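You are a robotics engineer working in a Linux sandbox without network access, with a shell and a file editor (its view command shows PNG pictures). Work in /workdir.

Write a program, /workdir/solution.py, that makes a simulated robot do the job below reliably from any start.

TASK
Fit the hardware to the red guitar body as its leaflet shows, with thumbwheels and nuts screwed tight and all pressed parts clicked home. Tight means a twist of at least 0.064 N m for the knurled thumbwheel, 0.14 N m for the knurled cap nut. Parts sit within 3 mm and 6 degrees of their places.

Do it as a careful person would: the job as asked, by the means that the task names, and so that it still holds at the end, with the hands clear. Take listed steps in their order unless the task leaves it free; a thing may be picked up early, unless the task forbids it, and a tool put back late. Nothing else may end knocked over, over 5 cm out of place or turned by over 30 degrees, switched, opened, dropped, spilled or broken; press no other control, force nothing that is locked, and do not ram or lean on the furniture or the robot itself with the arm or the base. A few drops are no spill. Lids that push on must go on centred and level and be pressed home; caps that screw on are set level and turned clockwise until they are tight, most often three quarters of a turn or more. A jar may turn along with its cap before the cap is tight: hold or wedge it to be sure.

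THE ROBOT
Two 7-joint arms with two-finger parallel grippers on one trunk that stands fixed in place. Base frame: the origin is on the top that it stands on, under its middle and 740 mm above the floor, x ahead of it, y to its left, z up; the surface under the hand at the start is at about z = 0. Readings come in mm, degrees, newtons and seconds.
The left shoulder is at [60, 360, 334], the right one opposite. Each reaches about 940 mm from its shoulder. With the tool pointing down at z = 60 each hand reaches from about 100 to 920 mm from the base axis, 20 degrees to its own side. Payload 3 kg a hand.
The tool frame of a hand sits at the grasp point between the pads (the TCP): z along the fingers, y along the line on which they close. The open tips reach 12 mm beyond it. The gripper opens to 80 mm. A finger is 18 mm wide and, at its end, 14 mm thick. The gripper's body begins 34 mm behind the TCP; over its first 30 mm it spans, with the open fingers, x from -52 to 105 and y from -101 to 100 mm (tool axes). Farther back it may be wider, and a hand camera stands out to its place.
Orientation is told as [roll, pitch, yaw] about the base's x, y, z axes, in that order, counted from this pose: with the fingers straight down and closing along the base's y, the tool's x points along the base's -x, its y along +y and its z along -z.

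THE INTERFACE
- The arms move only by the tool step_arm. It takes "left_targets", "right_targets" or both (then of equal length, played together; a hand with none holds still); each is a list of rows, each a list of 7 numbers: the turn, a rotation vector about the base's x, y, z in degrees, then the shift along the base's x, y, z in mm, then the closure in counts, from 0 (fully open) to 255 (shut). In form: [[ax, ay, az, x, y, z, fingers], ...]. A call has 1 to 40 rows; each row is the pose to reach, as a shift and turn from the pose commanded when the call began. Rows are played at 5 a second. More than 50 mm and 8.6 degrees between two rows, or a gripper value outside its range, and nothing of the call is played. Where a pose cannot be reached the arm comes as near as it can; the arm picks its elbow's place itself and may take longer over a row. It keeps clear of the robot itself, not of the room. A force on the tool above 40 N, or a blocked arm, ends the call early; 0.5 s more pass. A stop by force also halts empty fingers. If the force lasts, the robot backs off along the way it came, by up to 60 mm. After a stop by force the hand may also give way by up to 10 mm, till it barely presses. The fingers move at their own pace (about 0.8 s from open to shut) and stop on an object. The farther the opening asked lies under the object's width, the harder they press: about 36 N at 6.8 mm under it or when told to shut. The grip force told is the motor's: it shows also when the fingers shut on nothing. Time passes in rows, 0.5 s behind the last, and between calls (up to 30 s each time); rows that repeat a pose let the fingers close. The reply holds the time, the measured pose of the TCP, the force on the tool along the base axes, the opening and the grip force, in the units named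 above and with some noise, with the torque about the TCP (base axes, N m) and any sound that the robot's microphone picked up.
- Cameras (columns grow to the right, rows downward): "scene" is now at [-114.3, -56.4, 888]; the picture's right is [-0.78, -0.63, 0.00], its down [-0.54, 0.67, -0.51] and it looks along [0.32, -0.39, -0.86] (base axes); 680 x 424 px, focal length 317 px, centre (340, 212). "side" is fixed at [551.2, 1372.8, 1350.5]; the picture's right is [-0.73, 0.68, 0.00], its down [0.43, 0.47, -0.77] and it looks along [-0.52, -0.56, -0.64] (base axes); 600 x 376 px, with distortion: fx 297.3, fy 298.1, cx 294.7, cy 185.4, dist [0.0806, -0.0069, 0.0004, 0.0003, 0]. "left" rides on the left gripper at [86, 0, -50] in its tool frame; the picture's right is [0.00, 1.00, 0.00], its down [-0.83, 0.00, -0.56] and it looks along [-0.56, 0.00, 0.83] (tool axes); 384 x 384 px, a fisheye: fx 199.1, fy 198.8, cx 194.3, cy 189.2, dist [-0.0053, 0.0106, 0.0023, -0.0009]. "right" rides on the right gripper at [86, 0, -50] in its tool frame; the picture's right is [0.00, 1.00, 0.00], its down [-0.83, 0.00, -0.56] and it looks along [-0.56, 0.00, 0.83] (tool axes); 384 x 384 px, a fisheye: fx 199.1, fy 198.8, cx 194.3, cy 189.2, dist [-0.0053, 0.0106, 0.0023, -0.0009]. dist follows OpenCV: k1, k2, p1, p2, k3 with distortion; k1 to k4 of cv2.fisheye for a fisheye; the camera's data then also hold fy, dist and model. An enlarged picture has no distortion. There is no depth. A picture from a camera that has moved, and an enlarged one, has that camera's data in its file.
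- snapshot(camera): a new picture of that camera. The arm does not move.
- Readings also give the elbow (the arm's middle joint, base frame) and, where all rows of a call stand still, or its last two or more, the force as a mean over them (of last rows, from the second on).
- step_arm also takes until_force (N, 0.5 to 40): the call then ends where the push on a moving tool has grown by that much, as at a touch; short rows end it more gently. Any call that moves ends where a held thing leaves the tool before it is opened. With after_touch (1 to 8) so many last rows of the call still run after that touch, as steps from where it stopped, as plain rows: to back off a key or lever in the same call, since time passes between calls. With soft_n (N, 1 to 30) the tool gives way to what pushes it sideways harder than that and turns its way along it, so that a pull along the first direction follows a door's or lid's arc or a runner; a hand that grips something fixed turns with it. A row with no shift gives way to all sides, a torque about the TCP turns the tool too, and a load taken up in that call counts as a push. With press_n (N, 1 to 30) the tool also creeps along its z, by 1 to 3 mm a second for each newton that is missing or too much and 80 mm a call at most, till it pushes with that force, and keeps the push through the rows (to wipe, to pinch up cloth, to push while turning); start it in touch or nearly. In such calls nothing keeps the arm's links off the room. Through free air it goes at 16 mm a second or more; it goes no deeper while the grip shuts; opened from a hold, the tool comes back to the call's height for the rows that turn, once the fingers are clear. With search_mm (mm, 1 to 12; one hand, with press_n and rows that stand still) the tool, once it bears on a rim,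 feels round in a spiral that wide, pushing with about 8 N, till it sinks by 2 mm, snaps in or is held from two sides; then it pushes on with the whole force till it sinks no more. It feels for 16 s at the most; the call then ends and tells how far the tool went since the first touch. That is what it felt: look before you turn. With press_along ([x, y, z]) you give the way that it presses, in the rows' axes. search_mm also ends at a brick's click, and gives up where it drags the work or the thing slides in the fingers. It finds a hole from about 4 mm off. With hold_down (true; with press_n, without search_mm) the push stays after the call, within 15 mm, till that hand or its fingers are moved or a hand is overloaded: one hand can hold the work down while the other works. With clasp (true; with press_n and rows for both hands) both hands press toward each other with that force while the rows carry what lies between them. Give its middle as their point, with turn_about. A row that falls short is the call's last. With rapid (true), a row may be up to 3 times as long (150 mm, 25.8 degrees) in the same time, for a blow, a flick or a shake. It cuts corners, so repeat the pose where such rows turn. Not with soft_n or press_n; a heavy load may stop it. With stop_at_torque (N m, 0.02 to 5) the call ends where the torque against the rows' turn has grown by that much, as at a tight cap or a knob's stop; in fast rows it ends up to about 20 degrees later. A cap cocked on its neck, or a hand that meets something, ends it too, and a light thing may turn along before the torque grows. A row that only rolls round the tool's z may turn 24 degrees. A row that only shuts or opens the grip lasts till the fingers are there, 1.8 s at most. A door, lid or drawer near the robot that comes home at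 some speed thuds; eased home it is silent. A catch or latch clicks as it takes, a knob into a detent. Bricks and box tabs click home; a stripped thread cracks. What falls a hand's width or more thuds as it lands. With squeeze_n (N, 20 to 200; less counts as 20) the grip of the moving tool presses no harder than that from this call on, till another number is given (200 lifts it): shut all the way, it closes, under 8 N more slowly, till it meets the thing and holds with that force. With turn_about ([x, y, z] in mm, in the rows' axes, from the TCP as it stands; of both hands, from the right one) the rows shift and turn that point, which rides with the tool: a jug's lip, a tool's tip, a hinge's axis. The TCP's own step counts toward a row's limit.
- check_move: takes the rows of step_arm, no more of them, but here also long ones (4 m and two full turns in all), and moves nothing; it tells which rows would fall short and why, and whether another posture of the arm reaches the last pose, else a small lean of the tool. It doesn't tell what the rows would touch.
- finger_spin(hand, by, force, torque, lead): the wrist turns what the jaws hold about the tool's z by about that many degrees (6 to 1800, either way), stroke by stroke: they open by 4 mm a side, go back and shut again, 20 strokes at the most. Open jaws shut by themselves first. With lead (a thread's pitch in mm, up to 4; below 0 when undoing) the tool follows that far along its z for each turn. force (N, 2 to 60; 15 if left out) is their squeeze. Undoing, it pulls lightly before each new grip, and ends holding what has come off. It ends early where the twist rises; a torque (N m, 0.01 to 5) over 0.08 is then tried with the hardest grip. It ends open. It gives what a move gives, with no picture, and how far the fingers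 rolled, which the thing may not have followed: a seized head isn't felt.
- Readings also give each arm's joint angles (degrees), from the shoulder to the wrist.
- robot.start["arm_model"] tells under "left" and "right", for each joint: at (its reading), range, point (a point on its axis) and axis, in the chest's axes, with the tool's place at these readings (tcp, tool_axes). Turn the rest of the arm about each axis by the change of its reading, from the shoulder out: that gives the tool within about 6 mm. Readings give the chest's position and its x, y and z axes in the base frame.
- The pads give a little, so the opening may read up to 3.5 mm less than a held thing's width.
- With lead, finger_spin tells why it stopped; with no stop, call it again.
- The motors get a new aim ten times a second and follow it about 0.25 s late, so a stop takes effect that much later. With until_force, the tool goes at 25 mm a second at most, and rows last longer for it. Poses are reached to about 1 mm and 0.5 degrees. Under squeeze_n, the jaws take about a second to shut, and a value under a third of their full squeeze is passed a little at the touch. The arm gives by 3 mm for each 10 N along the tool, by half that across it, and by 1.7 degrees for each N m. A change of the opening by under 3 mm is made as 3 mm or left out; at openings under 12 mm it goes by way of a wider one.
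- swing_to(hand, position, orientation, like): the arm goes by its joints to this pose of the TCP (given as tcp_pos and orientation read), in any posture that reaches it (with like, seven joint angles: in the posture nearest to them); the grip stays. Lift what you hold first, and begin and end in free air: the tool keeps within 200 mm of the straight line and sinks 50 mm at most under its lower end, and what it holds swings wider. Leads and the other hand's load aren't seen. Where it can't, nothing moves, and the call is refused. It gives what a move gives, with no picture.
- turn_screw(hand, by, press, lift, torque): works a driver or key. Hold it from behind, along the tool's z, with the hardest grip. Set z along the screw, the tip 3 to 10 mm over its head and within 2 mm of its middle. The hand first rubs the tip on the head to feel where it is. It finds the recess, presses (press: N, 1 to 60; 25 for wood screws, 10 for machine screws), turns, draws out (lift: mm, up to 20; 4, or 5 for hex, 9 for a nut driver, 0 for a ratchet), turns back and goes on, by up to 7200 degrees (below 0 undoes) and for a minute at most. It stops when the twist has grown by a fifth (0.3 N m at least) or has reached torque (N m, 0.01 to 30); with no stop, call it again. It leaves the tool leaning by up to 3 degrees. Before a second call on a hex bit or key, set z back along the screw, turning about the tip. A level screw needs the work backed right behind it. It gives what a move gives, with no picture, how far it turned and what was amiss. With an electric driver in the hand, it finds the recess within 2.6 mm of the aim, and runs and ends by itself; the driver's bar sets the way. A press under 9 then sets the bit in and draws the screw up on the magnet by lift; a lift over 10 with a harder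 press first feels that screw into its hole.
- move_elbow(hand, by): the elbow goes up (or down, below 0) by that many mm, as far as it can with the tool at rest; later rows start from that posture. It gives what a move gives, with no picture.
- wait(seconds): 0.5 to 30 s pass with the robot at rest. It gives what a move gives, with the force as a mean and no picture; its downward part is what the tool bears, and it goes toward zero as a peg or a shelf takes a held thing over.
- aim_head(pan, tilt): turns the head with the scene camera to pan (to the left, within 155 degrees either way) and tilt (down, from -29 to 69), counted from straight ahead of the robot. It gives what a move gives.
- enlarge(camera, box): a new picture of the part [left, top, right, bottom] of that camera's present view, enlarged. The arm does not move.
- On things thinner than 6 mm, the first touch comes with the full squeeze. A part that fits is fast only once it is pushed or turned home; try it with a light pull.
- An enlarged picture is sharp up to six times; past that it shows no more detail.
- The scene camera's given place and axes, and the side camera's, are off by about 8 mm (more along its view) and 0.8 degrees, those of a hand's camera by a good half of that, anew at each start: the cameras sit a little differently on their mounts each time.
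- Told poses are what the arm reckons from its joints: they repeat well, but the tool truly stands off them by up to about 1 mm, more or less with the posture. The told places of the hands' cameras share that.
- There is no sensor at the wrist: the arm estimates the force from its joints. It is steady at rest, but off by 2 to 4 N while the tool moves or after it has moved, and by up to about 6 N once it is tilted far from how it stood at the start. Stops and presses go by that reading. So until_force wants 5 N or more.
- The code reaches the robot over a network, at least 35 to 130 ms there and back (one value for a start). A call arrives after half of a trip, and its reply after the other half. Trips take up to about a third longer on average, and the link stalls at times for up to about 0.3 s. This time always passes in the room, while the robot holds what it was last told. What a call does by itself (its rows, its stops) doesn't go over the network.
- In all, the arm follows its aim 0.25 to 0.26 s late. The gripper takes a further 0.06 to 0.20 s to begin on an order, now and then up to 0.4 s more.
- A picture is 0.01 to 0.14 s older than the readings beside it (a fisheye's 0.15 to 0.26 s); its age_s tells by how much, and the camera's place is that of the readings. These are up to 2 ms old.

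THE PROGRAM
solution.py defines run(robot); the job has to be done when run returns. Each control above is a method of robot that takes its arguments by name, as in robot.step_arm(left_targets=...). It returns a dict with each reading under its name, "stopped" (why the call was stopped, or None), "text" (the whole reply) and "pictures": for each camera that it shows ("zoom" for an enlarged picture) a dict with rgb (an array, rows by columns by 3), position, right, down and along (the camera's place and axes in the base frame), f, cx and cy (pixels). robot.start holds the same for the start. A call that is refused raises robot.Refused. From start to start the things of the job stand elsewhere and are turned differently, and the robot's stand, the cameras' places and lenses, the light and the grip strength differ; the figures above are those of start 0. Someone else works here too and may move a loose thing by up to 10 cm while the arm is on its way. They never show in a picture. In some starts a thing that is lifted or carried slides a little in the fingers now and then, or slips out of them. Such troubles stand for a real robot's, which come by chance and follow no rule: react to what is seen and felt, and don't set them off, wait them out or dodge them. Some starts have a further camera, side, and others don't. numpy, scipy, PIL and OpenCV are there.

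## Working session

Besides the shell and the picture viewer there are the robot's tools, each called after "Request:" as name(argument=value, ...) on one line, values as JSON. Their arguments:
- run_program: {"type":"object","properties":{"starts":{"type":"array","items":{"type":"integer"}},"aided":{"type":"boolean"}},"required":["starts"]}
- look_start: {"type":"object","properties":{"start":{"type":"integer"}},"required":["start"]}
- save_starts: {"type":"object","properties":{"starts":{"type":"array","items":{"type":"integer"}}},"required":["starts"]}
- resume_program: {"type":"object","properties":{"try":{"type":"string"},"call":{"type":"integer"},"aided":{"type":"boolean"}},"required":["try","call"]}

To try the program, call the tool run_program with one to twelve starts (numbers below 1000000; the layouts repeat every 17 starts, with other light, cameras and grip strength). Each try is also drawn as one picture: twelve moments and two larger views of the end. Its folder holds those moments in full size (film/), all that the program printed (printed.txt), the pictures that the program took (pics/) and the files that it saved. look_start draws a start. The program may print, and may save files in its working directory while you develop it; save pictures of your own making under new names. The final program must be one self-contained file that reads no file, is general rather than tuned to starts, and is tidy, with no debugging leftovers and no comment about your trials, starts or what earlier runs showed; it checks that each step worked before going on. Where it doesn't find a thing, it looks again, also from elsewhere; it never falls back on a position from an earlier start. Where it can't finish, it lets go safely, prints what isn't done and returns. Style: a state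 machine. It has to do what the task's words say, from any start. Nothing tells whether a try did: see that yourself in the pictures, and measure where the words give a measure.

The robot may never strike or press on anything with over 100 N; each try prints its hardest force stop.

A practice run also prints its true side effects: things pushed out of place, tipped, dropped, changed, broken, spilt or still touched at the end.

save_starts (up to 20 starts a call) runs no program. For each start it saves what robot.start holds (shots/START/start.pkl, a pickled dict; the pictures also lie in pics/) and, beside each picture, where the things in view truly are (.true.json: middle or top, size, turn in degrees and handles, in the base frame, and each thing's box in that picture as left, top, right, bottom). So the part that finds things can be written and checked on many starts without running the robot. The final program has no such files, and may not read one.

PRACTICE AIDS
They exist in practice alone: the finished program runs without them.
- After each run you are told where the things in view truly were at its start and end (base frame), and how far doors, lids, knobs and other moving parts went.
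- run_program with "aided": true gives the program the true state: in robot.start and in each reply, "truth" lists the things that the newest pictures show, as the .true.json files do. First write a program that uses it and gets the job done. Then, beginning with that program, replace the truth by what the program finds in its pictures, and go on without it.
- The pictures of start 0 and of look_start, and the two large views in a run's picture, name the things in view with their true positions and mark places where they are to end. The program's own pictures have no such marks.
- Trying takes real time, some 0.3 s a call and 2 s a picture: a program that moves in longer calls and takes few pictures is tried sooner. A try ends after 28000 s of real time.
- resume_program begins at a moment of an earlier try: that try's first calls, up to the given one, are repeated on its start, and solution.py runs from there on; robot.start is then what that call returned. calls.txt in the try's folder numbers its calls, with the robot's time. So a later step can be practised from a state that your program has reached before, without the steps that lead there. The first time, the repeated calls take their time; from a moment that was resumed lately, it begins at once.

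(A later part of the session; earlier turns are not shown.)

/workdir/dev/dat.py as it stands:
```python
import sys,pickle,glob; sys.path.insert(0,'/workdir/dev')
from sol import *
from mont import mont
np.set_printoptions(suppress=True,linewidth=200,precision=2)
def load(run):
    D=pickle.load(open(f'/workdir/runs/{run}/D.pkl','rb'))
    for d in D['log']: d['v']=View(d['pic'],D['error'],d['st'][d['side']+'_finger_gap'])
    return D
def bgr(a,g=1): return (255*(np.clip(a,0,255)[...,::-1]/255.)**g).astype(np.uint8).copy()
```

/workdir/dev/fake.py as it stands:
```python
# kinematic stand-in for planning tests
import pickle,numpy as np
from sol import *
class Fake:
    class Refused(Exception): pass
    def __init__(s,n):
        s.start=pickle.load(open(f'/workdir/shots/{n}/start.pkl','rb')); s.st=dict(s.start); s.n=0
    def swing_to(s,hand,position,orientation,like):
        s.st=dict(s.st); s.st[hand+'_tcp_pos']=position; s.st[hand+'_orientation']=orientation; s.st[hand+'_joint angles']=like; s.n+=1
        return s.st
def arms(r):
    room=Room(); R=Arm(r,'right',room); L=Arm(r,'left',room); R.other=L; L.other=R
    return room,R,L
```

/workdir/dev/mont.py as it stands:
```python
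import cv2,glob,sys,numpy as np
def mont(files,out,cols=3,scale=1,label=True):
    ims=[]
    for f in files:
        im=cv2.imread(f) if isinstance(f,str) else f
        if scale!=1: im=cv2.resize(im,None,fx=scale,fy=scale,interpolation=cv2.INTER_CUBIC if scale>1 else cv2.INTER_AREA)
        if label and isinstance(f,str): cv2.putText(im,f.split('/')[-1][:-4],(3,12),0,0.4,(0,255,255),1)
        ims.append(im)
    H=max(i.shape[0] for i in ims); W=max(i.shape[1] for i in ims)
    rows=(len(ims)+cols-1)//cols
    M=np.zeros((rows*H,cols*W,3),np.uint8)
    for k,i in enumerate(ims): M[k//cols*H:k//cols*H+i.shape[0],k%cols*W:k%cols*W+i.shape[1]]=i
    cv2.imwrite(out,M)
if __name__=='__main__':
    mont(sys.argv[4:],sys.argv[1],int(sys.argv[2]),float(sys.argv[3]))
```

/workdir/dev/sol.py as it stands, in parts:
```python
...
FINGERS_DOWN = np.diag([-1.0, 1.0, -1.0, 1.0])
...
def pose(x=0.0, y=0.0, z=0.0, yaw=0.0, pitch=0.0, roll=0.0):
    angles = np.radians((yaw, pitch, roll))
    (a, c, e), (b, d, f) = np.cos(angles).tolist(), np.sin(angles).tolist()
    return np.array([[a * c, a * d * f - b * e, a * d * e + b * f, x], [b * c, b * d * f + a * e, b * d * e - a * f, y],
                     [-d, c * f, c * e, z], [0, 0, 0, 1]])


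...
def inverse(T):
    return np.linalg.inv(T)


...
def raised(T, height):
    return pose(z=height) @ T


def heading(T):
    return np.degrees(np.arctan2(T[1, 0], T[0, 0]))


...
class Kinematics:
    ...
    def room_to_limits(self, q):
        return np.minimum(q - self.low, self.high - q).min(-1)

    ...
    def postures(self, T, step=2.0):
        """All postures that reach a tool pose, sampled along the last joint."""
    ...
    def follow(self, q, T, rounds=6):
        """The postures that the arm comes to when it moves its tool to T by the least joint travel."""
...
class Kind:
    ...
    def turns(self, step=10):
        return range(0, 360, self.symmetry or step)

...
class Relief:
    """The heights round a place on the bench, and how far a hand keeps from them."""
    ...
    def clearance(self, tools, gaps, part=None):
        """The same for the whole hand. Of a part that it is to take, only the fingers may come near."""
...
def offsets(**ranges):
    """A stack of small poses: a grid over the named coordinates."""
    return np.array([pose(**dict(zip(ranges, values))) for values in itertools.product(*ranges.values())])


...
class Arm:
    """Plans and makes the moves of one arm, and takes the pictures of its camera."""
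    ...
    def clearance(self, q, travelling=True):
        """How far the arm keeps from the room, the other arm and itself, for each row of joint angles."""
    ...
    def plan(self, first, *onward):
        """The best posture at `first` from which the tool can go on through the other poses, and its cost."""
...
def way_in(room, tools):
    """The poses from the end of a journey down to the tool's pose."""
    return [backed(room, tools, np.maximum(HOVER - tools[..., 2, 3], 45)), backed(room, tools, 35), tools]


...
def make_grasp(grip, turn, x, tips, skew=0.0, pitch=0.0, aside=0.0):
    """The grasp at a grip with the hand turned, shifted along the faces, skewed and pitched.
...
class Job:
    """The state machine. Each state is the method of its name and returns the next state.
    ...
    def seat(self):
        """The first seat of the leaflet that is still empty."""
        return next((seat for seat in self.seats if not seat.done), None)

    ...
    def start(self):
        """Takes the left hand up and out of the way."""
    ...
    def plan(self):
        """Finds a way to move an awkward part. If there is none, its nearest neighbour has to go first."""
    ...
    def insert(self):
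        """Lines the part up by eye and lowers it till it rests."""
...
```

```bash
cd /workdir && cat dev/t16.py | head -40; cat > dev/st.py <<'E'
# load a saved state of a run as a Job with a stand-in robot
import sys,pickle,glob,re
sys.path.insert(0,'/workdir/dev')
from sol import *
import sol
np.set_printoptions(suppress=True,linewidth=200,precision=2)
class R: pass
def load(run,n):
    fs=sorted(glob.glob('/workdir/runs/%s/s[0-9]*.pkl'%run)); f=[f for f in fs if int(f[-8:-4])<=n][-1]
    d=pickle.load(open(f,'rb')); N=int(re.search(r'start(\d+)',run).group(1))
    r=R(); r.start=pickle.load(open('/workdir/shots/%d/start.pkl'%(N%17),'rb')); job=Job(r)
    room=d['room']; job.room=room; job.seats=d['seats']; job.chores=d['chores']; job.part=d['part']; job.strikes=d['strikes']; job.surveys=d['surveys']
    kinds={k.name:k for k in vars(sol).values() if isinstance(k,Kind)}
    for p in room.parts+job.seats+job.chores+[job.part]*bool(job.part): p.kind=kinds[p.kind.name]
    for a,e,c in zip(job.arms,d['errors'],d['cal']):
        a.room=room; a.error=e; a.calibrated=c; a.rest=np.array(Arm.PARKED[a.side],float); a.reply=dict(r.start); a.reply[a.side+'_joint angles']=a.rest
    return job
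E
cat > /tmp/t.py <<'E'
import sys; sys.path.insert(0,'/workdir/dev')
from st import *
for run,n in (('033_start44',858),('033_start43',818)):
    job=load(run,n); seat=job.seat; arm=job.right; room=job.room; g=seat.kind.grips[0]
    held=inverse(make_grasp(g,0,0,g.tips).tool)
    places = seat.pose @ offsets(yaw=seat.kind.turns(15)); tools=room.guitar@raised(places,seat.catch)@inverse(held)
    relief=Relief(room,(room.guitar@seat.pose)[:3,3]); cl=relief.clearance(raised(tools,1),g.width+4)
    print(seat.kind.name,tools[0][:3,3])
    for T,c in zip(tools,cl):
        w=way_in(room,T); q,cost=arm.plan(*w); ps=arm.kinematics.postures(w[0],3)
        print('%.0f'%heading(T@FINGERS_DOWN),'%.1f'%c,cost,len(ps),w[0][:3,3],arm.clearance(ps).max() if len(ps) else None, arm.plan(raised(T,60),T)[1],arm.plan(raised(T,90),T)[1])
E
python3 /tmp/t.py
```

```text
# the planner over whole layouts, in the leaflet's order
import sys,time; sys.path.insert(0,"/workdir/dev")
from dat import *
from fake import *
from drawp import top
import sol
cv2.setNumThreads(1); np.set_printoptions(precision=0)
def load_room(n):
    raw=pickle.load(open('dev/rooms/%d.raw'%n,'rb')); r=Fake(n); room,R,L=arms(r); K={k.name:k for k in vars(sol).values() if isinstance(k,Kind)}
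    room.guitar=raw['G']; room.clutter=raw['clutter']; room.parts=[Part(K[k],T,s) for k,T,s in raw['parts']]
    for A in(R,L): A.rest=np.array(A.PARKED[A.side],float); A.swing(A.rest)
    R.swing(R.plan(room.guitar@pose(30,-60,100)@FINGERS_DOWN)[0])
    for p in room.parts: p.pose[2,3]=p.kind.rest
    return room,R,L
def describe(room,p,g):
    nm=p.kind.name.split()[-1]; xy='(%d,%d)'%tuple(p.pose[:2,3])
    if g is None: return 'NONE %s %s'%(nm,xy)
    b='' if g.push is not None else ' b%.1f'%max(bite(g.grip,inverse(g.grip.frame@pose(yaw=t))@g.tool) for t in([0] if p.kind.symmetry else [heading(g.tool@FINGERS_DOWN)]))
    b+=' g%d'%g.gap if g.grip is None or g.gap>g.grip.width+12 else ''
    return '%s%s %s%s c%d t%d cl%.1f%s'%(nm,xy,g.arm.side[0],'' if g.square else ('-drag%d' if g.drag else '-push%d')%np.linalg.norm(g.push) if g.push is not None else '-relay',g.cost,180-lean(g.tool),Relief(room,p.pose[:3,3],p).clearance((p.pose@g.tool)[None],g.gap,p)[0],b)
if __name__=='__main__':
  for n in map(int,sys.argv[1:]):
    room,R,L=load_room(n); rng=np.random.default_rng(0); t0=time.time(); out=[]; k=0
    for seat in leaflet():
        for it in range(4):
            opts=[(Approach((R,L),room,p,rng).choose(),p) for p in room.parts if p.kind is seat.kind and not p.fitted]
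            if not opts: out.append('missing '+seat.kind.name); p=None; break
            g,p=min(opts,key=lambda o:o[0].cost if o[0] else 1e9); d=describe(room,p,g)
            if g is None or g.cost>560 or g.push is not None: cv2.imwrite('pics/hard_%02d_%d.png'%(n,k),top(room,p,g,label='%d %s'%(n,d))); k+=1
            if g is None or not g.square or g.cost>300: out.append(d)
            if g is None or g.push is None: break
            p.pose=p.pose@pose(*g.push*(1-3*(not g.drag)/np.linalg.norm(g.push)))
        if p: p.pose=room.guitar@seat.pose; p.fitted=True
    print(n,'%.0fs'%(time.time()-t0),'; '.join(out),flush=True)
thumbwheel [ 342.62 -340.47   70.  ]
0 9.6 inf 22 [ 342.62 -340.47  140.  ] 39.99997945341174 inf inf
15 8.4 inf 20 [ 342.62 -340.47  140.  ] 39.99997825408768 inf inf
30 9.0 inf 20 [ 342.62 -340.47  140.  ] 39.999977553796185 inf inf
45 10.8 inf 22 [ 342.62 -340.47  140.  ] 39.999983403519565 inf inf
60 11.4 inf 18 [ 342.62 -340.47  140.  ] 39.99998168288364 inf inf
75 10.8 inf 18 [ 342.62 -340.47  140.  ] 39.99997980798915 inf inf
90 11.3 inf 20 [ 342.62 -340.47  140.  ] 39.999978283558164 inf inf
105 10.8 inf 22 [ 342.62 -340.47  140.  ] 39.999979747571544 inf inf
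120 10.9 inf 22 [ 342.62 -340.47  140.  ] 39.999981435466196 inf inf
135 10.8 inf 22 [ 342.62 -340.47  140.  ] 39.999983405587585 inf inf
150 8.4 inf 22 [ 342.62 -340.47  140.  ] 39.999982993790866 inf inf
165 8.4 inf 18 [ 342.62 -340.47  140.  ] 39.99998107003617 inf inf
-180 9.6 inf 14 [ 342.62 -340.47  140.  ] 39.99997945341174 inf inf
-165 8.4 inf 14 [ 342.62 -340.47  140.  ] 39.99997951266417 inf inf
-150 9.0 inf 22 [ 342.62 -340.47  140.  ] 39.99998133488789 inf inf
-135 10.8 inf 22 [ 342.62 -340.47  140.  ] 39.99998340351965 inf inf
-120 11.4 inf 22 [ 342.62 -340.47  140.  ] 39.999981682883714 inf inf
-105 10.8 inf 20 [ 342.62 -340.47  140.  ] 39.99997980798915 inf inf
-90 11.3 inf 14 [ 342.62 -340.47  140.  ] 39.999978456930975 inf inf
-75 10.8 inf 14 [ 342.62 -340.47  140.  ] 39.999979747571544 inf inf
-60 10.9 inf 22 [ 342.62 -340.47  140.  ] 39.99998143546635 inf inf
-45 10.8 inf 22 [ 342.62 -340.47  140.  ] 39.999983405587585 inf inf
-30 8.4 inf 22 [ 342.62 -340.47  140.  ] 39.99998299379092 inf inf
-15 8.4 inf 22 [ 342.62 -340.47  140.  ] 39.9999810700364 inf inf
battery [ 301.87 -318.86   62.7 ]
-90 5.1 inf 22 [ 301.86 -314.36  140.  ] 16.259502790648 inf inf
```

```bash
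cd /workdir && cat > /tmp/t.py <<'E'
import sys; sys.path.insert(0,'/workdir/dev')
from st import *
job=load('033_start44',858); arm=job.right; room=job.room
for P in ((342.6,-340.5,70),(302,-319,62.7)):
    T=pose(*P)@FINGERS_DOWN; w=way_in(room,T); ps=arm.kinematics.postures(w[0],3); ps=ps[np.abs(ps[:,4])<115]
    q=ps; out=[arm.clearance(q),arm.kinematics.room_to_limits(q)]
    for t in w[1:]:
        q,r=arm.kinematics.follow(q,t); out+=[r,arm.clearance(q,False),arm.kinematics.room_to_limits(q)]
    print(np.c_[ps,np.array(out).T,q].round().astype(int))
print(arm.kinematics.low,arm.kinematics.high)
E
python3 /tmp/t.py
```

```text
[[ 122   82  -95  170   84   83  -47  -87    4    1  -88    5    1  -91    6  118   79  -78  168   99   76  -49]
 [ 125   63 -100  170   75   65  -44  -69    4    1  -76    5    1  -78    7  114   56  -80  167   91   55  -51]
 [ 128   52 -104  171   69   55  -41  -45    3    1  -44    4    1  -33    6  111   42  -81  168   85   41  -51]
 [ 131   45 -109  172   64   48  -38  -22    2    1   -9    3    1   24    6  107   28  -80  168   77   28  -48]
 [-123   46  108  172  -65   49   46  -32    2    1  -45    3    1  -44    6 -100   29   80  168  -78   29   56]
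 [-120   53  104  171  -70   56   49  -40    3    1  -50    4    1  -43    6 -103   43   81  168  -85   42   58]
 [-117   64  100  170  -76   66   52  -47    4    1  -52    5    1  -41    7 -106   58   80  167  -92   57   59]
 [-114   85   94  169  -85   85   55  -53    5    1  -52    5    1  -38    6 -111   82   78  168 -100   79   57]
 [ -58  -82   85  170   84   83  -47  -87    4    1  -88    5    1  -91    6  -62  -79  102  168   99   76  -49]
 [ -55  -63   80  170   75   65  -44  -69    4    1  -76    5    1  -78    7  -66  -56  100  167   91   55  -51]
 [ -52  -52   76  171   69   55  -41  -45    3    1  -44    4    1  -33    6  -69  -42   99  168   85   41  -51]
 [ -49  -45   71  172   64   48  -38  -22    2    1   -9    3    1   24    6  -73  -28  100  168   77   28  -48]
 [  57  -46  -72  172  -65   49   46  -32    2    1  -45    3    1  -44    6   80  -29 -100  168  -78   29   56]
 [  60  -53  -76  171  -70   56   49  -40    3    1  -50    4    1  -43    6   77  -43  -99  168  -85   42   58]
 [  63  -64  -80  170  -76   66   52  -47    4    1  -52    5    1  -41    7   74  -58 -100  167  -92   57   59]
 [  66  -85  -86  169  -85   85   55  -53    5    1  -52    5    1  -38    6   69  -82 -102  168 -100   79   57]]
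[[ 131   76  -97  172   81   77  -41  -55    2    1  -57    0    1  -61    0  130   71  -76  174  101   70  -43]
 [-114   75   97  172  -81   76   58  -60    2    1  -75    0    1  -63    0 -111   69   77  174 -101   68   63]
 [ -49  -76   83  172   81   77  -41  -55    2    1  -57    0    1  -61    0  -50  -71  104  174  101   70  -43]
 [  66  -75  -83  172  -81   76   58  -60    2    1  -75    0    1  -63    0   69  -69 -103  174 -101   68   63]]
[-164.  -99. -164.    6. -164.  -33. -209.] [164.  99. 164. 174. 164. 179. 119.]
```

```bash
cd /workdir && ls -d runs/023* && for r in 023_start0 023_start3 023_start5 023_start7 033_start46 033_start43; do echo $r; awk '/^== /{s=$2} s=="INSERT" && /until_force/ {match($0,/-> \[[^]]*\]/); p=substr($0,RSTART+3,RLENGTH-3); match($0,/q\[[^]]*\]/); print "  ",p,substr($0,RSTART,RLENGTH)}' runs/$r/tap.txt | python3 -c "
import sys,re
for l in sys.stdin:
    v=[float(x) for x in re.findall(r'-?[\d.]+',l)]; r=((v[0]-60)**2+(v[1]+360)**2)**.5
    if r<300: print('  r%d'%r,l.strip())
"; done
```

```text
runs/023_start0
runs/023_start3
runs/023_start5
runs/023_start7
023_start0
  r294 [289.3, -544.2, 73.4] q[-122, -7, 95, 171, 41, 11, -27]
  r271 [288.9, -506.5, 73.5] q[7, 19, -49, 151, -140, -22, -179]
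023_start3
  r250 [288.3, -463.6, 68.3] q[17, 18, -54, 156, -132, -19, -82]
  r279 [289.3, -520.2, 71.7] q[-111, -26, 98, 169, 75, 27, -120]
  r258 [287.9, -482.5, 72.9] q[13, 18, -52, 154, -137, -20, -159]
  r243 [288.8, -443.6, 73.2] q[-154, -17, 122, 157, -134, -20, -31]
  r228 [284.6, -402.1, 85.3] q[-129, -11, 109, 161, -144, -15, -14]
023_start5
  r280 [302.4, -218.1, 63.0] q[4, 21, 40, 149, 133, -24, -3]
  r289 [338.5, -439.4, 78.1] q[-87, -9, 85, 172, 46, 13, 87]
  r227 [287.9, -362.7, 67.9] q[-140, -14, 125, 160, -133, -16, -59]
  r236 [288.9, -419.8, 72.3] q[122, -15, -123, 159, 133, -18, 43]
  r229 [288.5, -381.3, 73.3] q[128, -15, -120, 160, 133, -18, 104]
  r229 [288.7, -343.6, 83.0] q[139, -20, -118, 157, 131, -28, -158]
  r234 [287.9, -305.7, 71.7] q[-122, -16, 121, 160, -132, -18, -106]
023_start7
  r295 [344.0, -442.3, 70.7] q[-107, -7, 103, 171, 39, 10, 52]
033_start46
  r267 [286.8, -218.9, 82.9] q[-32, -25, 87, 173, 72, 26, -30]
  r290 [288.8, -181.7, 72.9] q[-42, -16, 98, 169, 63, 19, 49]
033_start43
  r294 [343.0, -441.0, 70.1] q[-109, -5, 105, 172, 39, 9, 17]
```

```bash
cd /workdir && sed -n '/\[1711 /,/\[1831 /p' runs/033_start46/log.txt | cut -c1-150 | grep -v "RECOVER$\|CARRY $"; awk '/^(17[3-9][0-9]|18[0-2][0-9]) /' runs/033_start46/tap.txt | grep -v "wait\|enlarge" | cut -c1-260 | sed -e 's/step_arm right=//' | grep -v "1x\[" | head -40
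```

```text
  [1711 2643s cpu94] CHOOSE 
  [1711 2643s cpu94] LOCATE knob at [199. 203.   0.] right c38 square tilt0 q[ 45.  20.  27. 126. -15.  37. -47.]
      #1716 look_closer d [-0.07  0.21 -0.    0.    0.   -0.  ] 0.89
      #1719 look_closer d [-0.34  0.45 -1.02  0.    0.    0.  ] 0.64
  [1719 2650s cpu94] PICK 
      #1731 see_held d [ 1.34  0.11  0.04 -0.01 -2.22  0.  ] 0.80
  [1734 2668s cpu95] INSERT 
      #1739 see_held d [ 4.69  0.08 -3.93 -0.03 -4.11  0.  ] 0.61
      #1740 see_guitar d [ 0.41  1.16  0.34 -0.22  0.38 -0.03] 0.70
INSERT (knob): it sticks 9.8 mm above its seat
  [1749 2687s cpu96] RECOVER 
  [1752 2692s cpu96] INSERT 
      #1755 see_held d [-0.02 -0.04 -0.13 -0.06  3.51 -0.  ] 0.53
      #1756 see_guitar d [ 0.37  0.43  0.37  0.03 -0.09  0.02] 0.47
INSERT (knob): it sticks 10.4 mm above its seat
  [1765 2716s cpu97] RECOVER 
  [1768 2720s cpu97] INSERT 
      #1777 see_held d [-0.    0.03 -0.21 -0.01  5.26  0.  ] 0.49
      #1778 see_guitar d [ 0.22  0.36  0.75 -0.15 -0.09 -0.45] 0.42
INSERT (knob): it sticks 10.0 mm above its seat
  [1787 2755s cpu98] RECOVER 
  [1788 2757s cpu98] SET_DOWN 
SET_DOWN (knob): there is no free place for it as it lies in the fingers
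  [1788 2757s cpu98] RECOVER 
  [1791 2760s cpu99] INSERT 
      #1796 see_held d [0.07 0.04 0.   1.44 3.14 0.  ] 0.36
      #1797 see_guitar d [ 0.47  0.37  0.32  0.05 -0.24 -0.11] 0.39
INSERT (knob): it sticks 6.7 mm above its seat
  [1806 2782s cpu99] RECOVER 
  [1809 2790s cpu100] INSERT 
      #1812 see_held d [-4.73 -0.14  4.33 -0.19  2.2  -0.  ] 0.74
      #1813 see_guitar d [ 0.61 -1.39  2.52  2.7  -0.41 -1.01] 0.31
INSERT (knob): it sticks 5.1 mm above its seat
  [1822 2812s cpu100] RECOVER 
  [1823 2814s cpu100] SET_DOWN 
      #1826 see_held d [-0.45 -0.   -0.14 -0.17  7.92  0.  ] 0.58
  [1831 2826s cpu101] CHOOSE 
1732 2665s 9x[0.0, 0.0, 0.0, 27.9, -33.2, 123.9, 255.0] -> [227.8, 171.8, 140.2] F[-0.3, -0.4, -1.9] gap18.8 q[44, 21, 28, 125, -16, 38, -47] 
1733 2667s swing_to like=[44.8, -11.8, 3.9, 166.8, 2.0, 25.2, -38.0] -> [287.4, -105.7, 140.0] F[0.0, 0.5, -2.4] gap18.8 q[44, -12, 5, 167, 2, 25, -38] 
1735 2669s 2x[-0.1, 0.1, -0.1, -0.7, -0.0, -44.4, 255.0] -> [286.0, -105.6, 95.9] F[-0.5, 0.9, -0.4] gap18.8 q[43, -2, 5, 166, 0, 16, -37] 
1741 2674s 2x[-4.3, 0.7, 0.0, 1.5, 4.8, -13.0, 255.0] -> [288.6, -100.4, 83.9] F[1.5, 0.7, 2.4] gap18.8 q[43, 2, 5, 163, -8, 18, -30] 
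1748 2682s 13x[0.1, 0.4, 0.1, 0.2, -0.3, -19.4, 255.0] until_force=9 -> [287.5, -101.1, 83.4] F[1.0, 2.1, 0.7] gap18.8 q[43, 2, 5, 163, -9, 18, -28] stopped in row 4: the force on the tool changed by as much as was asked
1749 2687s 5x[0, 0, 0, 0, 0, 0, 255] press_n=8 search_mm=4 -> [288.1, -102.7, 76.7] F[0.0, 0.4, 4.4] gap18.8 q[42, 4, 5, 163, -8, 17, -29] the right tool went since the first touch: [0.6, -2.0, -6.6] / stopped in row 5: it sank and bears again, 
1750 2688s 5x[0.0, 0.0, 0.0, 0.0, 0.0, 63.3, 255.0] -> [287.6, -102.6, 139.1] F[0.2, 2.0, -3.8] gap18.8 q[43, -10, 6, 164, -2, 30, -34] 
1751 2690s swing_to like=[48.2, -9.9, -0.1, 163.3, 1.2, 30.7, 7.0] -> [290.2, -103.1, 139.7] F[0.0, 1.0, -3.9] gap18.8 q[44, -10, 4, 163, 3, 31, 6] 
1753 2693s 2x[-0.1, 0.1, -0.0, 0.0, 0.2, -48.9, 255.0] -> [290.3, -102.9, 91.2] F[-0.6, 1.8, -1.7] gap18.8 q[44, 0, 5, 163, 2, 21, 6] 
1764 2703s 13x[-0.2, 0.3, 0.1, 0.5, 0.3, -18.8, 255.0] until_force=9 -> [291.4, -102.4, 79.0] F[1.0, 1.3, 2.0] gap18.8 q[43, 3, 4, 165, -2, 12, 9] stopped in row 6: the force on the tool changed by as much as was asked
1765 2716s 5x[0, 0, 0, 0, 0, 0, 255] press_n=8 search_mm=4 -> [295.5, -105.1, 77.2] F[-0.9, 0.4, 1.0] gap18.8 q[42, 4, 5, 164, 0, 13, 5] the right tool went since the first touch: [4.3, -2.4, -1.7] / stopped in row 5: it sank and bears again, or
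1766 2717s 5x[0.0, 0.0, 0.0, 0.0, 0.0, 62.8, 255.0] -> [295.6, -105.3, 140.1] F[0.4, 2.0, -3.1] gap18.8 q[42, -11, 6, 165, 3, 26, 3] 
1767 2719s swing_to like=[43.7, -11.0, 5.2, 165.6, 2.1, 26.0, -8.0] -> [289.3, -102.0, 139.9] F[0.0, 1.0, -3.1] gap18.8 q[44, -11, 5, 166, 2, 26, -8] 
1769 2721s 2x[0.1, -0.1, 0.1, 0.0, 0.1, -48.7, 255.0] -> [289.0, -101.7, 91.6] F[0.3, 0.8, -1.4] gap18.8 q[43, 0, 6, 165, 0, 15, -6] 
1786 2738s 13x[0.1, -0.2, 0.1, -0.1, 0.3, -18.6, 255.0] until_force=9 -> [290.9, -101.7, 78.8] F[-0.8, 0.7, 0.9] gap18.8 q[42, 3, 6, 168, 2, 5, -8] stopped in row 7: the force on the tool changed by as much as was asked
1787 2755s 5x[0, 0, 0, 0, 0, 0, 255] press_n=8 search_mm=4 -> [290.4, -108.8, 76.9] F[-4.8, -1.3, 9.0] gap18.6 q[41, 3, 6, 168, 0, 4, -10] the right tool went since the first touch: [-0.3, -7.4, -1.4]
1788 2757s 5x[0.0, 0.0, 0.0, 0.0, 0.0, 63.1, 255.0] -> [291.1, -108.5, 136.4] F[0.7, 0.4, -2.9] gap18.6 q[41, -12, 7, 170, 6, 18, -13] 
1790 2759s swing_to like=[44.8, -11.9, 4.0, 166.9, 1.9, 25.0, -8.0] -> [287.2, -106.0, 140.6] F[0.4, -0.4, -1.9] gap18.6 q[44, -12, 5, 167, 2, 25, -8] 
1792 2761s 2x[0.1, 0.0, 0.1, -0.5, 0.2, -45.0, 255.0] -> [285.8, -105.7, 95.5] F[0.9, 0.8, -3.1] gap18.6 q[43, -2, 6, 167, 1, 15, -8] 
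1805 2774s 13x[0.0, 0.0, 0.0, 0.7, 0.2, -18.8, 255.0] until_force=9 -> [287.4, -105.7, 84.3] F[1.9, 1.1, -1.1] gap18.6 q[44, 1, 6, 168, 9, 8, -14] stopped in row 7: the force on the tool changed by as much as was asked
1806 2782s 5x[0, 0, 0, 0, 0, 0, 255] press_n=8 search_mm=4 -> [291.8, -105.9, 77.7] F[0.8, 1.9, 0.7] gap18.5 q[42, 3, 7, 166, 12, 8, -17] the right tool went since the first touch: [4.4, -0.3, -6.2] / stopped in row 5: it sank and bears again, o
1807 2784s 5x[0.0, 0.0, 0.0, 0.0, 0.0, 62.3, 255.0] -> [291.6, -106.4, 139.6] F[1.0, 0.7, -2.5] gap18.5 q[42, -12, 7, 168, 10, 22, -15] 
1808 2789s swing_to like=[42.6, -11.1, 6.5, 165.0, -1.0, 29.0, -185.0] -> [286.5, -106.0, 140.0] F[1.4, 0.6, -2.6] gap18.5 q[44, -11, 5, 165, -2, 29, -184] 
1810 2791s 2x[-0.1, 0.0, 0.2, 0.1, 0.2, -44.4, 255.0] -> [286.9, -105.4, 95.9] F[0.2, 0.7, -0.9] gap18.5 q[43, -1, 5, 165, -5, 19, -182] 
1821 2802s 13x[0.3, 0.2, -0.2, 0.0, -0.6, -18.8, 255.0] until_force=9 -> [291.1, -101.7, 86.7] F[-0.5, 1.6, 2.0] gap18.5 q[43, 2, 5, 161, -1, 24, -186] stopped in row 7: the force on the tool changed by as much as was asked
1822 2812s 5x[0, 0, 0, 0, 0, 0, 255] press_n=8 search_mm=4 -> [286.0, -105.9, 82.0] F[-0.8, 1.2, 1.2] gap18.3 q[42, 2, 6, 162, 0, 21, -188] the right tool went since the first touch: [-5.0, -4.5, -4.4] / heard: snap / stopped in row 5: it sank a
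1823 2814s 4x[0.0, 0.0, 0.0, 0.0, 0.0, 58.0, 255.0] -> [285.2, -106.4, 139.1] F[-0.1, 1.4, -2.7] gap18.3 q[42, -10, 6, 163, 3, 34, -190] 
1824 2818s swing_to like=[52.3, 18.1, 18.8, 128.0, -0.9, 33.2, -59.0] -> [228.8, 166.8, 140.1] F[0.3, 0.5, -2.1] gap18.3 q[53, 18, 18, 128, 0, 33, -60] 
1827 2820s 4x[6.3, 4.7, -0.1, -26.5, 32.1, -111.4, 255.0] -> [203.2, 199.2, 32.8] F[-0.1, -3.8, 10.7] gap18.3 q[53, 36, 20, 124, 0, 16, -61] 
1828 2822s 10x[-0.2, 0.3, 0.1, -0.9, -0.2, -14.7, 255.0] until_force=8 -> [203.1, 199.6, 32.9] F[0.0, 0.1, 1.5] gap18.3 q[53, 36, 20, 124, 0, 16, -61] stopped in row 4: the force on the tool changed by as much as was asked
```

```bash
cd /workdir/runs/033_start46; python3 ../../dev/mont.py /workdir/pics/m.png 4 0.8 o1731* o1739* o1740* o1812* $(ls o12[89]* o13[0-6]* | tr '\n' ' '); sed -n '/\[1257 /,/\[1368 /p' log.txt | cut -c1-150 | grep -v "RECOVER$\|CARRY $"
```

```text
  [1257 2082s cpu72] CHOOSE 
  [1257 2082s cpu72] CHOOSE 
  [1257 2082s cpu72] SIGHT pickup ring [394.7 126.4   0. ]
   stock: found [395.8 126.5   0. ] 68
  [1261 2088s cpu72] CHOOSE 
  [1261 2088s cpu72] PLAN pickup ring [395.8 126.5   0. ]
  [1261 2088s cpu74] LOCATE pickup ring at [396. 126.   0.] right c135 relay tilt1 q[ 35.  24.  26. 119. -16.  42.   4.]
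      #1266 look_closer d [ 0.11 -0.3   0.   -0.   -0.   -0.58] 0.62
  [1269 2098s cpu74] PICK 
      #1278 see_held d [-0.2  -0.03  0.18 -0.15  0.43 -0.54] 0.09
  [1280 2112s cpu74] SET_DOWN 
      #1284 see_held d [-0.85 -0.02  0.04 -0.02  0.27  0.02] 0.10
  [1289 2128s cpu74] CHOOSE 
  [1289 2128s cpu74] LOCATE pickup ring at [169. 158.   0.] right c49 square tilt0 q[   6.   31.   66.  132.  -43.   43. -197.]
      #1294 look_closer d [ 0.41 -0.25  0.   -0.   -0.   -0.54] 0.86
      #1297 look_closer d [-0.11  0.02  0.34 -0.    0.   -0.04] 0.79
  [1297 2135s cpu75] PICK 
      #1304 see_held d [-0.22  0.15 -0.28 -0.08  0.13  0.08] 0.77
  [1307 2148s cpu75] INSERT 
      #1312 see_held d [-0.02  0.03 -0.   -0.03 -0.04  0.02] 0.69
      #1313 see_guitar d [-1.71 -0.2   0.58 -0.15  0.02  0.18] 0.38
  [1321 2162s cpu75] RELEASE h6.9 snapped=False
  [1323 2164s cpu75] PRESS 
  [1340 2190s cpu75] CHECK 
      #1344 see_guitar d [-1.49  0.05 -0.34  0.36  0.    0.14] 0.51
      #1345 check d [ 0.18  0.03  0.33 -1.08  0.34  0.03] 0.42
The pickup ring is not home yet (+0.3 mm, 0.42).
  [1346 2195s cpu76] PRESS 
  [1362 2217s cpu76] CHECK 
      #1366 see_guitar d [-1.56  0.15 -0.08  1.05  0.    0.14] 0.49
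      #1367 check d [ 0.16 -0.01  0.67 -1.32  0.1  -0.08] 0.43
Step 5: the pickup ring is fitted (+0.2 mm, 0.43).
  [1368 2222s cpu76] CHOOSE 
```

View /workdir/pics/m.png

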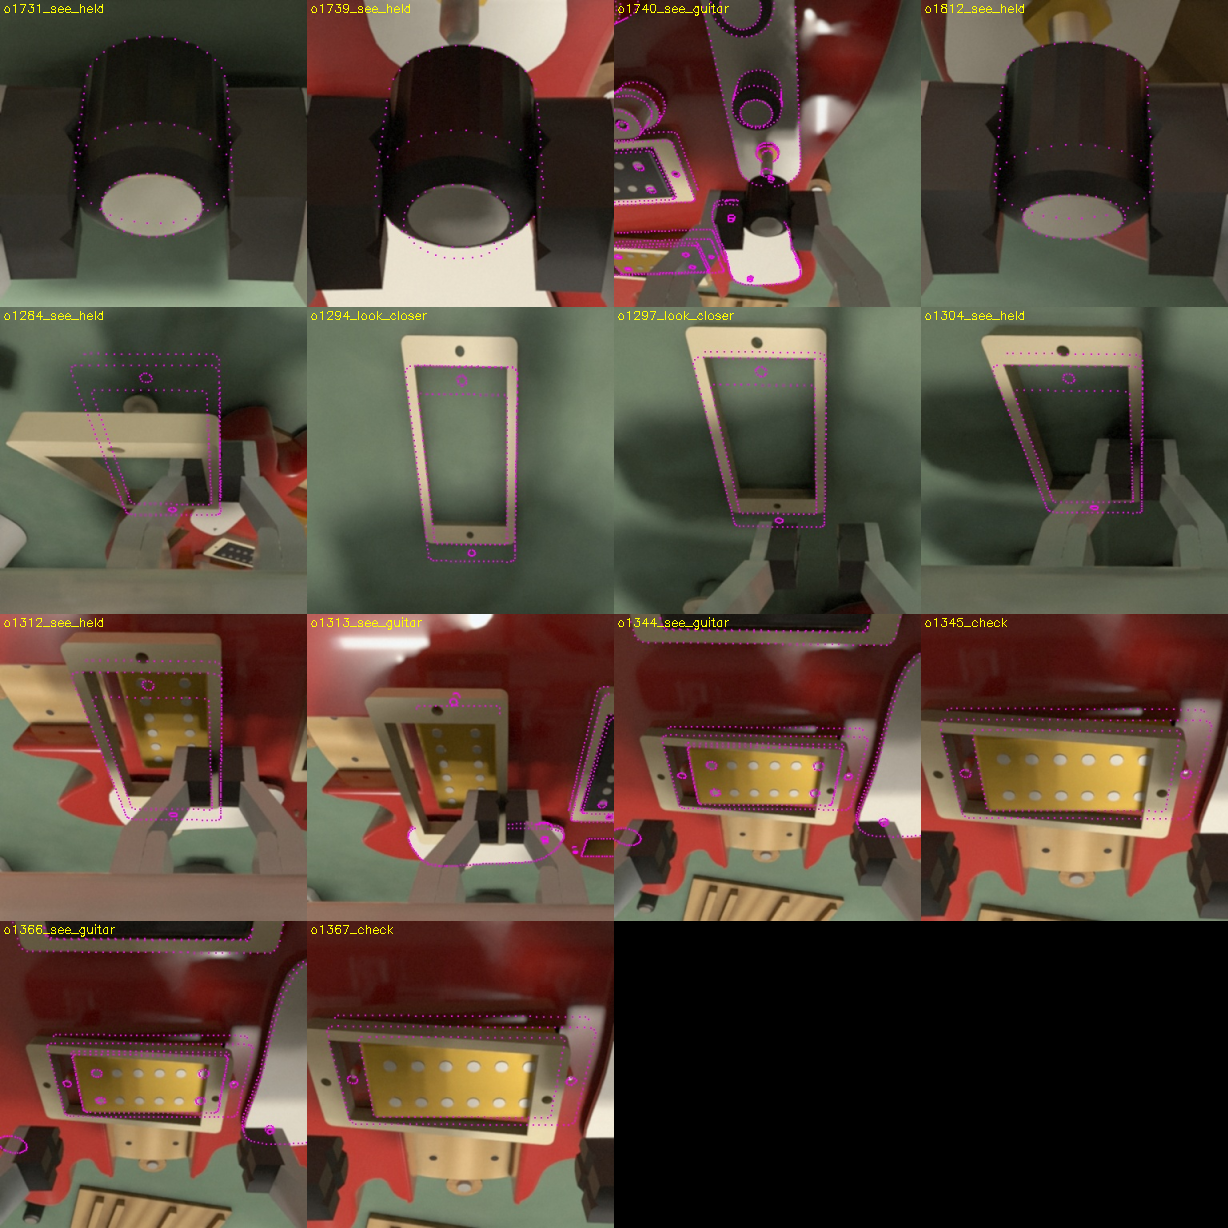

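```bash
cd /workdir && cat > dev/slides.py <<'E'
import sys,re,glob
for d in sys.argv[1:]:
    kind='';first=None;out=[];n=0
    for l in open('/workdir/runs/%s/log.txt'%d):
        m=re.search(r'LOCATE (.*?) at .* tilt(\d+)',l)
        if m: kind=m.group(1); tilt=m.group(2); first=None
        m=re.search(r'#(\d+) see_held d \[(.*)\] (\S+)',l)
        if m:
            v=[float(x) for x in m.group(2).split()]
            if first is None: first=float(m.group(3))
            else:
                n+=1
                if max(abs(v[0]),abs(v[2]))>0.6 or abs(v[4])>2.5: out.append('  #%s %s t%s x%.1f z%.1f p%.1f (%.2f>%s)'%(m.group(1),kind,tilt,v[0],v[2],v[4],first,m.group(3)))
    print(d,n); print('\n'.join(out))
E
python3 dev/slides.py 023_start0 023_start3 023_start5 023_start7 033_start41 033_start43 033_start44 033_start46 2>&1 | head -90
```

```text
023_start0 21
  #165 tailpiece t0 x-0.7 z0.3 p-0.5 (1.05>0.87)
023_start3 21
  #579 cap nut t0 x0.2 z1.2 p9.7 (0.88>1.08)
  #1147 gold pickup t0 x-0.8 z1.8 p-2.0 (0.77>0.37)
  #1674 knob t0 x4.7 z-1.3 p-3.6 (0.76>0.55)
023_start5 18
  #635 cap nut t0 x0.9 z-0.7 p0.2 (1.04>1.16)
  #774 battery t0 x-0.6 z-0.7 p3.6 (0.80>0.89)
  #1600 knob t0 x1.0 z-0.6 p-0.4 (0.77>0.69)
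  #1648 knob t0 x0.4 z0.2 p-7.2 (0.22>0.75)
  #1692 knob t11 x1.2 z-0.5 p-0.7 (0.39>0.88)
023_start7 4
  #141 tailpiece t0 x-0.1 z1.6 p-1.6 (1.21>0.78)
033_start41 11

033_start43 36
  #156 thumbwheel t3 x0.2 z-1.1 p-0.3 (-0.04>0.77)
  #266 cap nut t19 x0.3 z0.7 p2.4 (0.12>1.08)
  #320 cap nut t9 x2.3 z-0.3 p0.8 (-0.07>1.03)
  #382 black pickup t4 x0.4 z-0.7 p0.9 (0.86>0.90)
  #483 knob t34 x0.0 z0.3 p5.8 (0.47>0.44)
  #897 battery t0 x-0.8 z0.2 p0.9 (0.89>0.82)
  #926 battery t0 x-0.7 z-0.2 p2.0 (0.83>0.81)
  #956 battery t0 x-1.1 z0.7 p-1.5 (0.92>1.03)
  #1070 battery t6 x-1.1 z0.7 p-0.5 (0.88>0.91)
  #1099 battery t0 x-0.8 z-0.5 p3.8 (0.74>0.85)
  #1160 battery t0 x1.2 z-0.9 p0.4 (0.79>0.90)
  #1188 battery t0 x-1.0 z0.0 p1.9 (0.90>0.87)
  #1283 battery t0 x-1.3 z0.1 p2.1 (0.64>0.69)
  #1317 battery t0 x-1.3 z0.7 p-0.4 (0.59>0.64)
  #1342 battery t0 x-1.5 z0.9 p-0.3 (0.61>0.53)
  #1372 battery t0 x-1.2 z-0.1 p1.8 (0.60>0.62)
  #1403 battery t0 x-1.9 z1.7 p-1.3 (0.66>0.61)
  #1433 battery t0 x-0.9 z0.8 p-1.2 (0.55>0.56)
  #1463 battery t0 x-1.6 z1.1 p-0.6 (0.58>0.58)
  #1493 battery t0 x-1.3 z0.0 p1.7 (0.61>0.61)
  #1523 battery t0 x-1.8 z1.5 p-1.1 (0.59>0.58)
033_start44 49
  #170 tailpiece t8 x1.4 z0.1 p-0.4 (0.01>1.09)
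  #276 thumbwheel t42 x-1.2 z2.6 p-9.2 (1.08>0.98)
  #388 bridge t41 x4.5 z-2.6 p-4.0 (0.14>0.27)
  #535 gold pickup t21 x-0.8 z0.8 p-0.0 (0.75>0.70)
  #745 knob t9 x-0.0 z-0.0 p5.5 (0.75>0.18)
  #745 knob t9 x4.0 z-2.9 p-5.0 (0.75>0.58)
  #913 thumbwheel t0 x0.0 z1.7 p0.0 (1.16>0.80)
033_start46 41
  #175 bridge t37 x-0.6 z0.9 p-0.9 (0.90>0.84)
  #208 cap nut t1 x1.5 z-0.4 p2.3 (0.11>1.08)
  #278 battery t24 x-4.4 z3.3 p-1.0 (0.84>0.96)
  #367 knob t12 x0.7 z-0.5 p-2.1 (0.05>0.77)
  #424 knob t1 x5.5 z-3.6 p-4.9 (0.78>0.50)
  #424 knob t1 x5.5 z-3.6 p-4.9 (0.78>0.50)
  #980 battery t0 x-1.6 z1.0 p-0.4 (0.82>0.85)
  #1013 battery t0 x-0.8 z-0.0 p2.2 (0.76>0.86)
  #1058 black pickup t0 x-1.5 z1.6 p-1.5 (0.81>0.82)
  #1102 gold pickup t0 x-1.6 z1.4 p-1.0 (0.84>0.80)
  #1284 pickup ring t1 x-0.8 z0.0 p0.3 (0.09>0.10)
  #1739 knob t0 x4.7 z-3.9 p-4.1 (0.80>0.61)
  #1755 knob t0 x-0.0 z-0.1 p3.5 (0.80>0.53)
  #1777 knob t0 x-0.0 z-0.2 p5.3 (0.80>0.49)
  #1796 knob t0 x0.1 z0.0 p3.1 (0.80>0.36)
  #1812 knob t0 x-4.7 z4.3 p2.2 (0.80>0.74)
  #1826 knob t0 x-0.5 z-0.1 p7.9 (0.80>0.58)
```

```bash
cd /workdir && sed -n '/\[883 /,$p' runs/033_start41/log.txt | cut -c1-150;  awk '/^(9[0-5][0-9]) /' runs/033_start41/tap.txt | grep -v "wait\|enlarge" | cut -c1-330 | sed -e 's/step_arm right=//' | grep -v "1x\[" | tail -22; sed -n '/\[540 /,/\[675 /p' runs/033_start44/log.txt | cut -c1-600 | grep -v CHOOSE
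```

```text
  [883 1554s cpu363] CHOOSE 
  [883 1554s cpu364] LOCATE thumbwheel at [ 140. -682.    0.] right c107 square tilt0 q[-52. -15. -29. 168. -16.  26. -35.]
      #889 look_closer d [-0.39 -0.07  0.    0.    0.    0.  ] 1.00
      #892 look_closer d [ 0.04  0.08 -0.12  0.    0.    0.  ] 1.01
  [892 1563s cpu364] PICK 
      #904 see_held d [-0.1   0.19  0.02 -0.02 -0.31  0.  ] 1.10
  [905 1577s cpu364] CARRY 
  [909 1583s cpu364] INSERT 
      #912 see_held d [ 0.2  -0.01 -0.09  0.    0.12 -0.  ] 1.07
      #913 see_guitar d [-0.   -0.55  0.24  0.02 -0.28 -0.4 ] 0.74
  [921 1595s cpu364] RELEASE h3.5 snapped=False
  [923 1597s cpu364] SCREW 
  [954 1680s cpu364] CHECK 
      #958 see_guitar d [ 0.37 -0.62 -0.09 -0.1   0.13 -0.37] 0.80
      #959 check d [ 0.08  0.    0.11 -0.69  0.13  0.  ] 1.01
The thumbwheel is not home yet (+3.1 mm, 1.01).
  [960 1685s cpu364] FINISH 
Not done: thumbwheel, bridge, cap nut, cap nut, battery, black pickup, gold pickup, pickguard, pickup ring, pickup ring, toggle switch, output jack, c
900 1571s 4x[0.5, -0.2, -0.1, -0.1, 0.3, -30.2, 166.0] until_force=10 -> [140.0, -681.9, 12.8] F[-0.7, -0.6, -0.1] gap28.4 q[-67, 19, 1, 161, 44, 0, -79] 
905 1577s 9x[0.0, 0.0, 0.0, 0.0, 0.0, 127.0, 255.0] -> [139.6, -681.6, 140.6] F[-1.4, -0.8, 0.6] gap19.4 q[-47, -16, -35, 168, -20, 27, -32] 
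906 1579s swing_to like=[-53.1, -22.2, -1.4, 168.8, 5.4, 31.2, -34.3] -> [258.0, -628.6, 179.4] F[-1.1, -0.5, 0.9] gap19.4 q[-54, -22, -1, 169, 6, 31, -35] 
907 1580s swing_to like=[-59.5, -28.8, 32.1, 169.8, 30.4, 35.6, -36.2] -> [329.9, -537.2, 183.6] F[-1.3, -2.1, 0.5] gap19.4 q[-60, -29, 33, 170, 31, 36, -37] 
908 1582s swing_to like=[-66.0, -35.3, 65.5, 170.8, 55.5, 40.1, -38.0] -> [343.5, -441.8, 140.5] F[-1.5, -2.1, 0.4] gap19.4 q[-64, -33, 62, 171, 52, 38, -36] 
910 1584s 2x[-0.0, -0.1, -0.1, 0.0, 0.4, -44.5, 255.0] -> [343.8, -441.3, 95.4] F[-1.2, -2.0, 0.6] gap19.4 q[-75, -16, 74, 171, 50, 20, -35] 
921 1595s 16x[0.4, 0.1, 0.0, -0.0, -1.0, -23.8, 255.0] until_force=9 -> [343.8, -441.2, 69.9] F[1.5, -3.1, -4.5] gap18.7 q[-111, -5, 106, 172, 37, 8, -26] stopped in row 14: the force on the tool changed by as much as was asked
925 1602s 13x[-0.4, -0.2, 88.7, -0.4, 0.3, -1.5, 163.0] -> [342.9, -440.3, 68.8] F[-1.1, -0.9, 0.6] gap28.8 q[-124, -2, 112, 174, 9, 6, -95] 
929 1610s finger_spin by=810 force=30 torque=0.1 lead=0.8 -> [343.5, -441.2, 69.6] F[-3.7, -1.0, 6.3] gap18.7 q[-113, -4, 107, 172, 33, 8, -55] stopped: the force on the tool passed its limit at 53 N (the readings are from after the stop)
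932 1614s 9x[-0.3, -0.2, 60.7, -0.0, 0.3, -1.6, 163.0] -> [342.8, -440.5, 68.8] F[-1.1, -1.4, 0.3] gap28.4 q[-124, -2, 112, 174, 13, 6, -102] 
936 1622s finger_spin by=810 force=30 torque=0.1 lead=0.8 -> [343.6, -440.9, 70.4] F[1.9, -1.2, -7.0] gap19.1 q[-121, 0, 105, 174, 0, 6, -92] fingers rolled: 0.0 / strokes: 3 / stopped: the arm has no room for the strokes
939 1626s 4x[0.1, 0.4, 22.8, -0.3, 0.0, -2.0, 163.0] -> [343.1, -441.0, 68.6] F[-1.5, -1.3, 0.7] gap29.2 q[-127, -2, 116, 173, 16, 6, -125] 
941 1640s finger_spin by=810 force=30 torque=0.1 lead=0.8 -> [343.7, -441.1, 70.4] F[-9.2, 0.7, 15.1] gap18.7 q[-104, 1, 86, 173, -6, 8, -148] fingers rolled: 24.0 / strokes: 4 / stopped: the arm has no room for the strokes
944 1644s 5x[-0.5, -0.9, -33.3, -0.4, 0.2, -1.9, 163.0] -> [343.5, -441.2, 68.3] F[-2.1, -2.1, 1.4] gap28.4 q[-86, 2, 65, 173, -16, 6, -107] 
948 1652s finger_spin by=810 force=30 torque=0.1 lead=0.8 -> [343.2, -441.0, 69.7] F[-3.4, 1.9, 7.9] gap18.7 q[-82, 1, 65, 174, -5, 6, -100] fingers rolled: 16.0 / strokes: 3 / stopped: the arm has no room for the strokes
951 1656s 3x[0.1, 0.0, 15.5, 0.1, 0.0, -1.3, 163.0] -> [343.7, -440.9, 68.5] F[-2.3, -1.4, 0.9] gap28.4 q[-82, 2, 62, 173, -15, 6, -108] 
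953 1678s finger_spin by=810 force=30 torque=0.1 lead=0.8 -> [343.7, -442.6, 69.1] F[-6.3, 0.3, 7.6] gap18.7 q[-72, 1, 54, 173, -4, 7, -116] fingers rolled: 114.0 / strokes: 5 / stopped: the arm has no room for the strokes
955 1681s 3x[0.0, 0.0, 0.0, 0.0, 0.0, 35.0, 163.0] -> [343.7, -443.2, 103.7] F[-1.2, -1.6, 0.0] gap28.4 q[-64, -15, 60, 172, 40, 21, -145] 
  [540 803s cpu106] SIGHT knob [ 516.8 -463.6    0. ]
   stock: found [ 513.9 -461.2    0. ] 0
  [545 810s cpu106] PLAN knob [ 513.9 -461.2    0. ]
  [545 810s cpu121] LOCATE knob at [ 514. -461.    0.] right c460 drag[-15. -56.   0.] tilt3 q[ -18.    8.   -1.  140.   -1.   36. -194.]
      #551 look_closer d [ 0.06 -0.04  0.    0.    0.    0.  ] 0.84
      #554 look_closer d [ 0.29 -0.2   0.61  0.    0.    0.  ] 0.05
  [554 838s cpu121] NUDGE 
  [566 856s cpu122] SIGHT knob [ 498.7 -515.5    0. ]
  [571 866s cpu122] SEEK knob [ 498.7 -515.5    0. ]
  [588 885s cpu123] SURVEY 
   stock: thumb(620,-627,0)1.26 thumb(590,64,0)1.21 pickg(458,61,14)1.19 ring(352,51,14)1.18 ring(379,130,14)1.14 tailp(228,124,0)1.13 panel(238,-659,0)1.00 jack(368,-588,0)0.98 batte(213,-72,0)0.97 picku(152,23,0)0.97 nut(574,125,0)0.95 knob(580,-535,0)0.91* nut(267,-22,0)0.91 knob(250,-473,0)0.81* switc(526,-592,0)0.80 knob(191,-607,0)0.75 picku(141,185,0)0.74 cap(443,-635,22)0.73 bridg(149,109,0)0.73
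```

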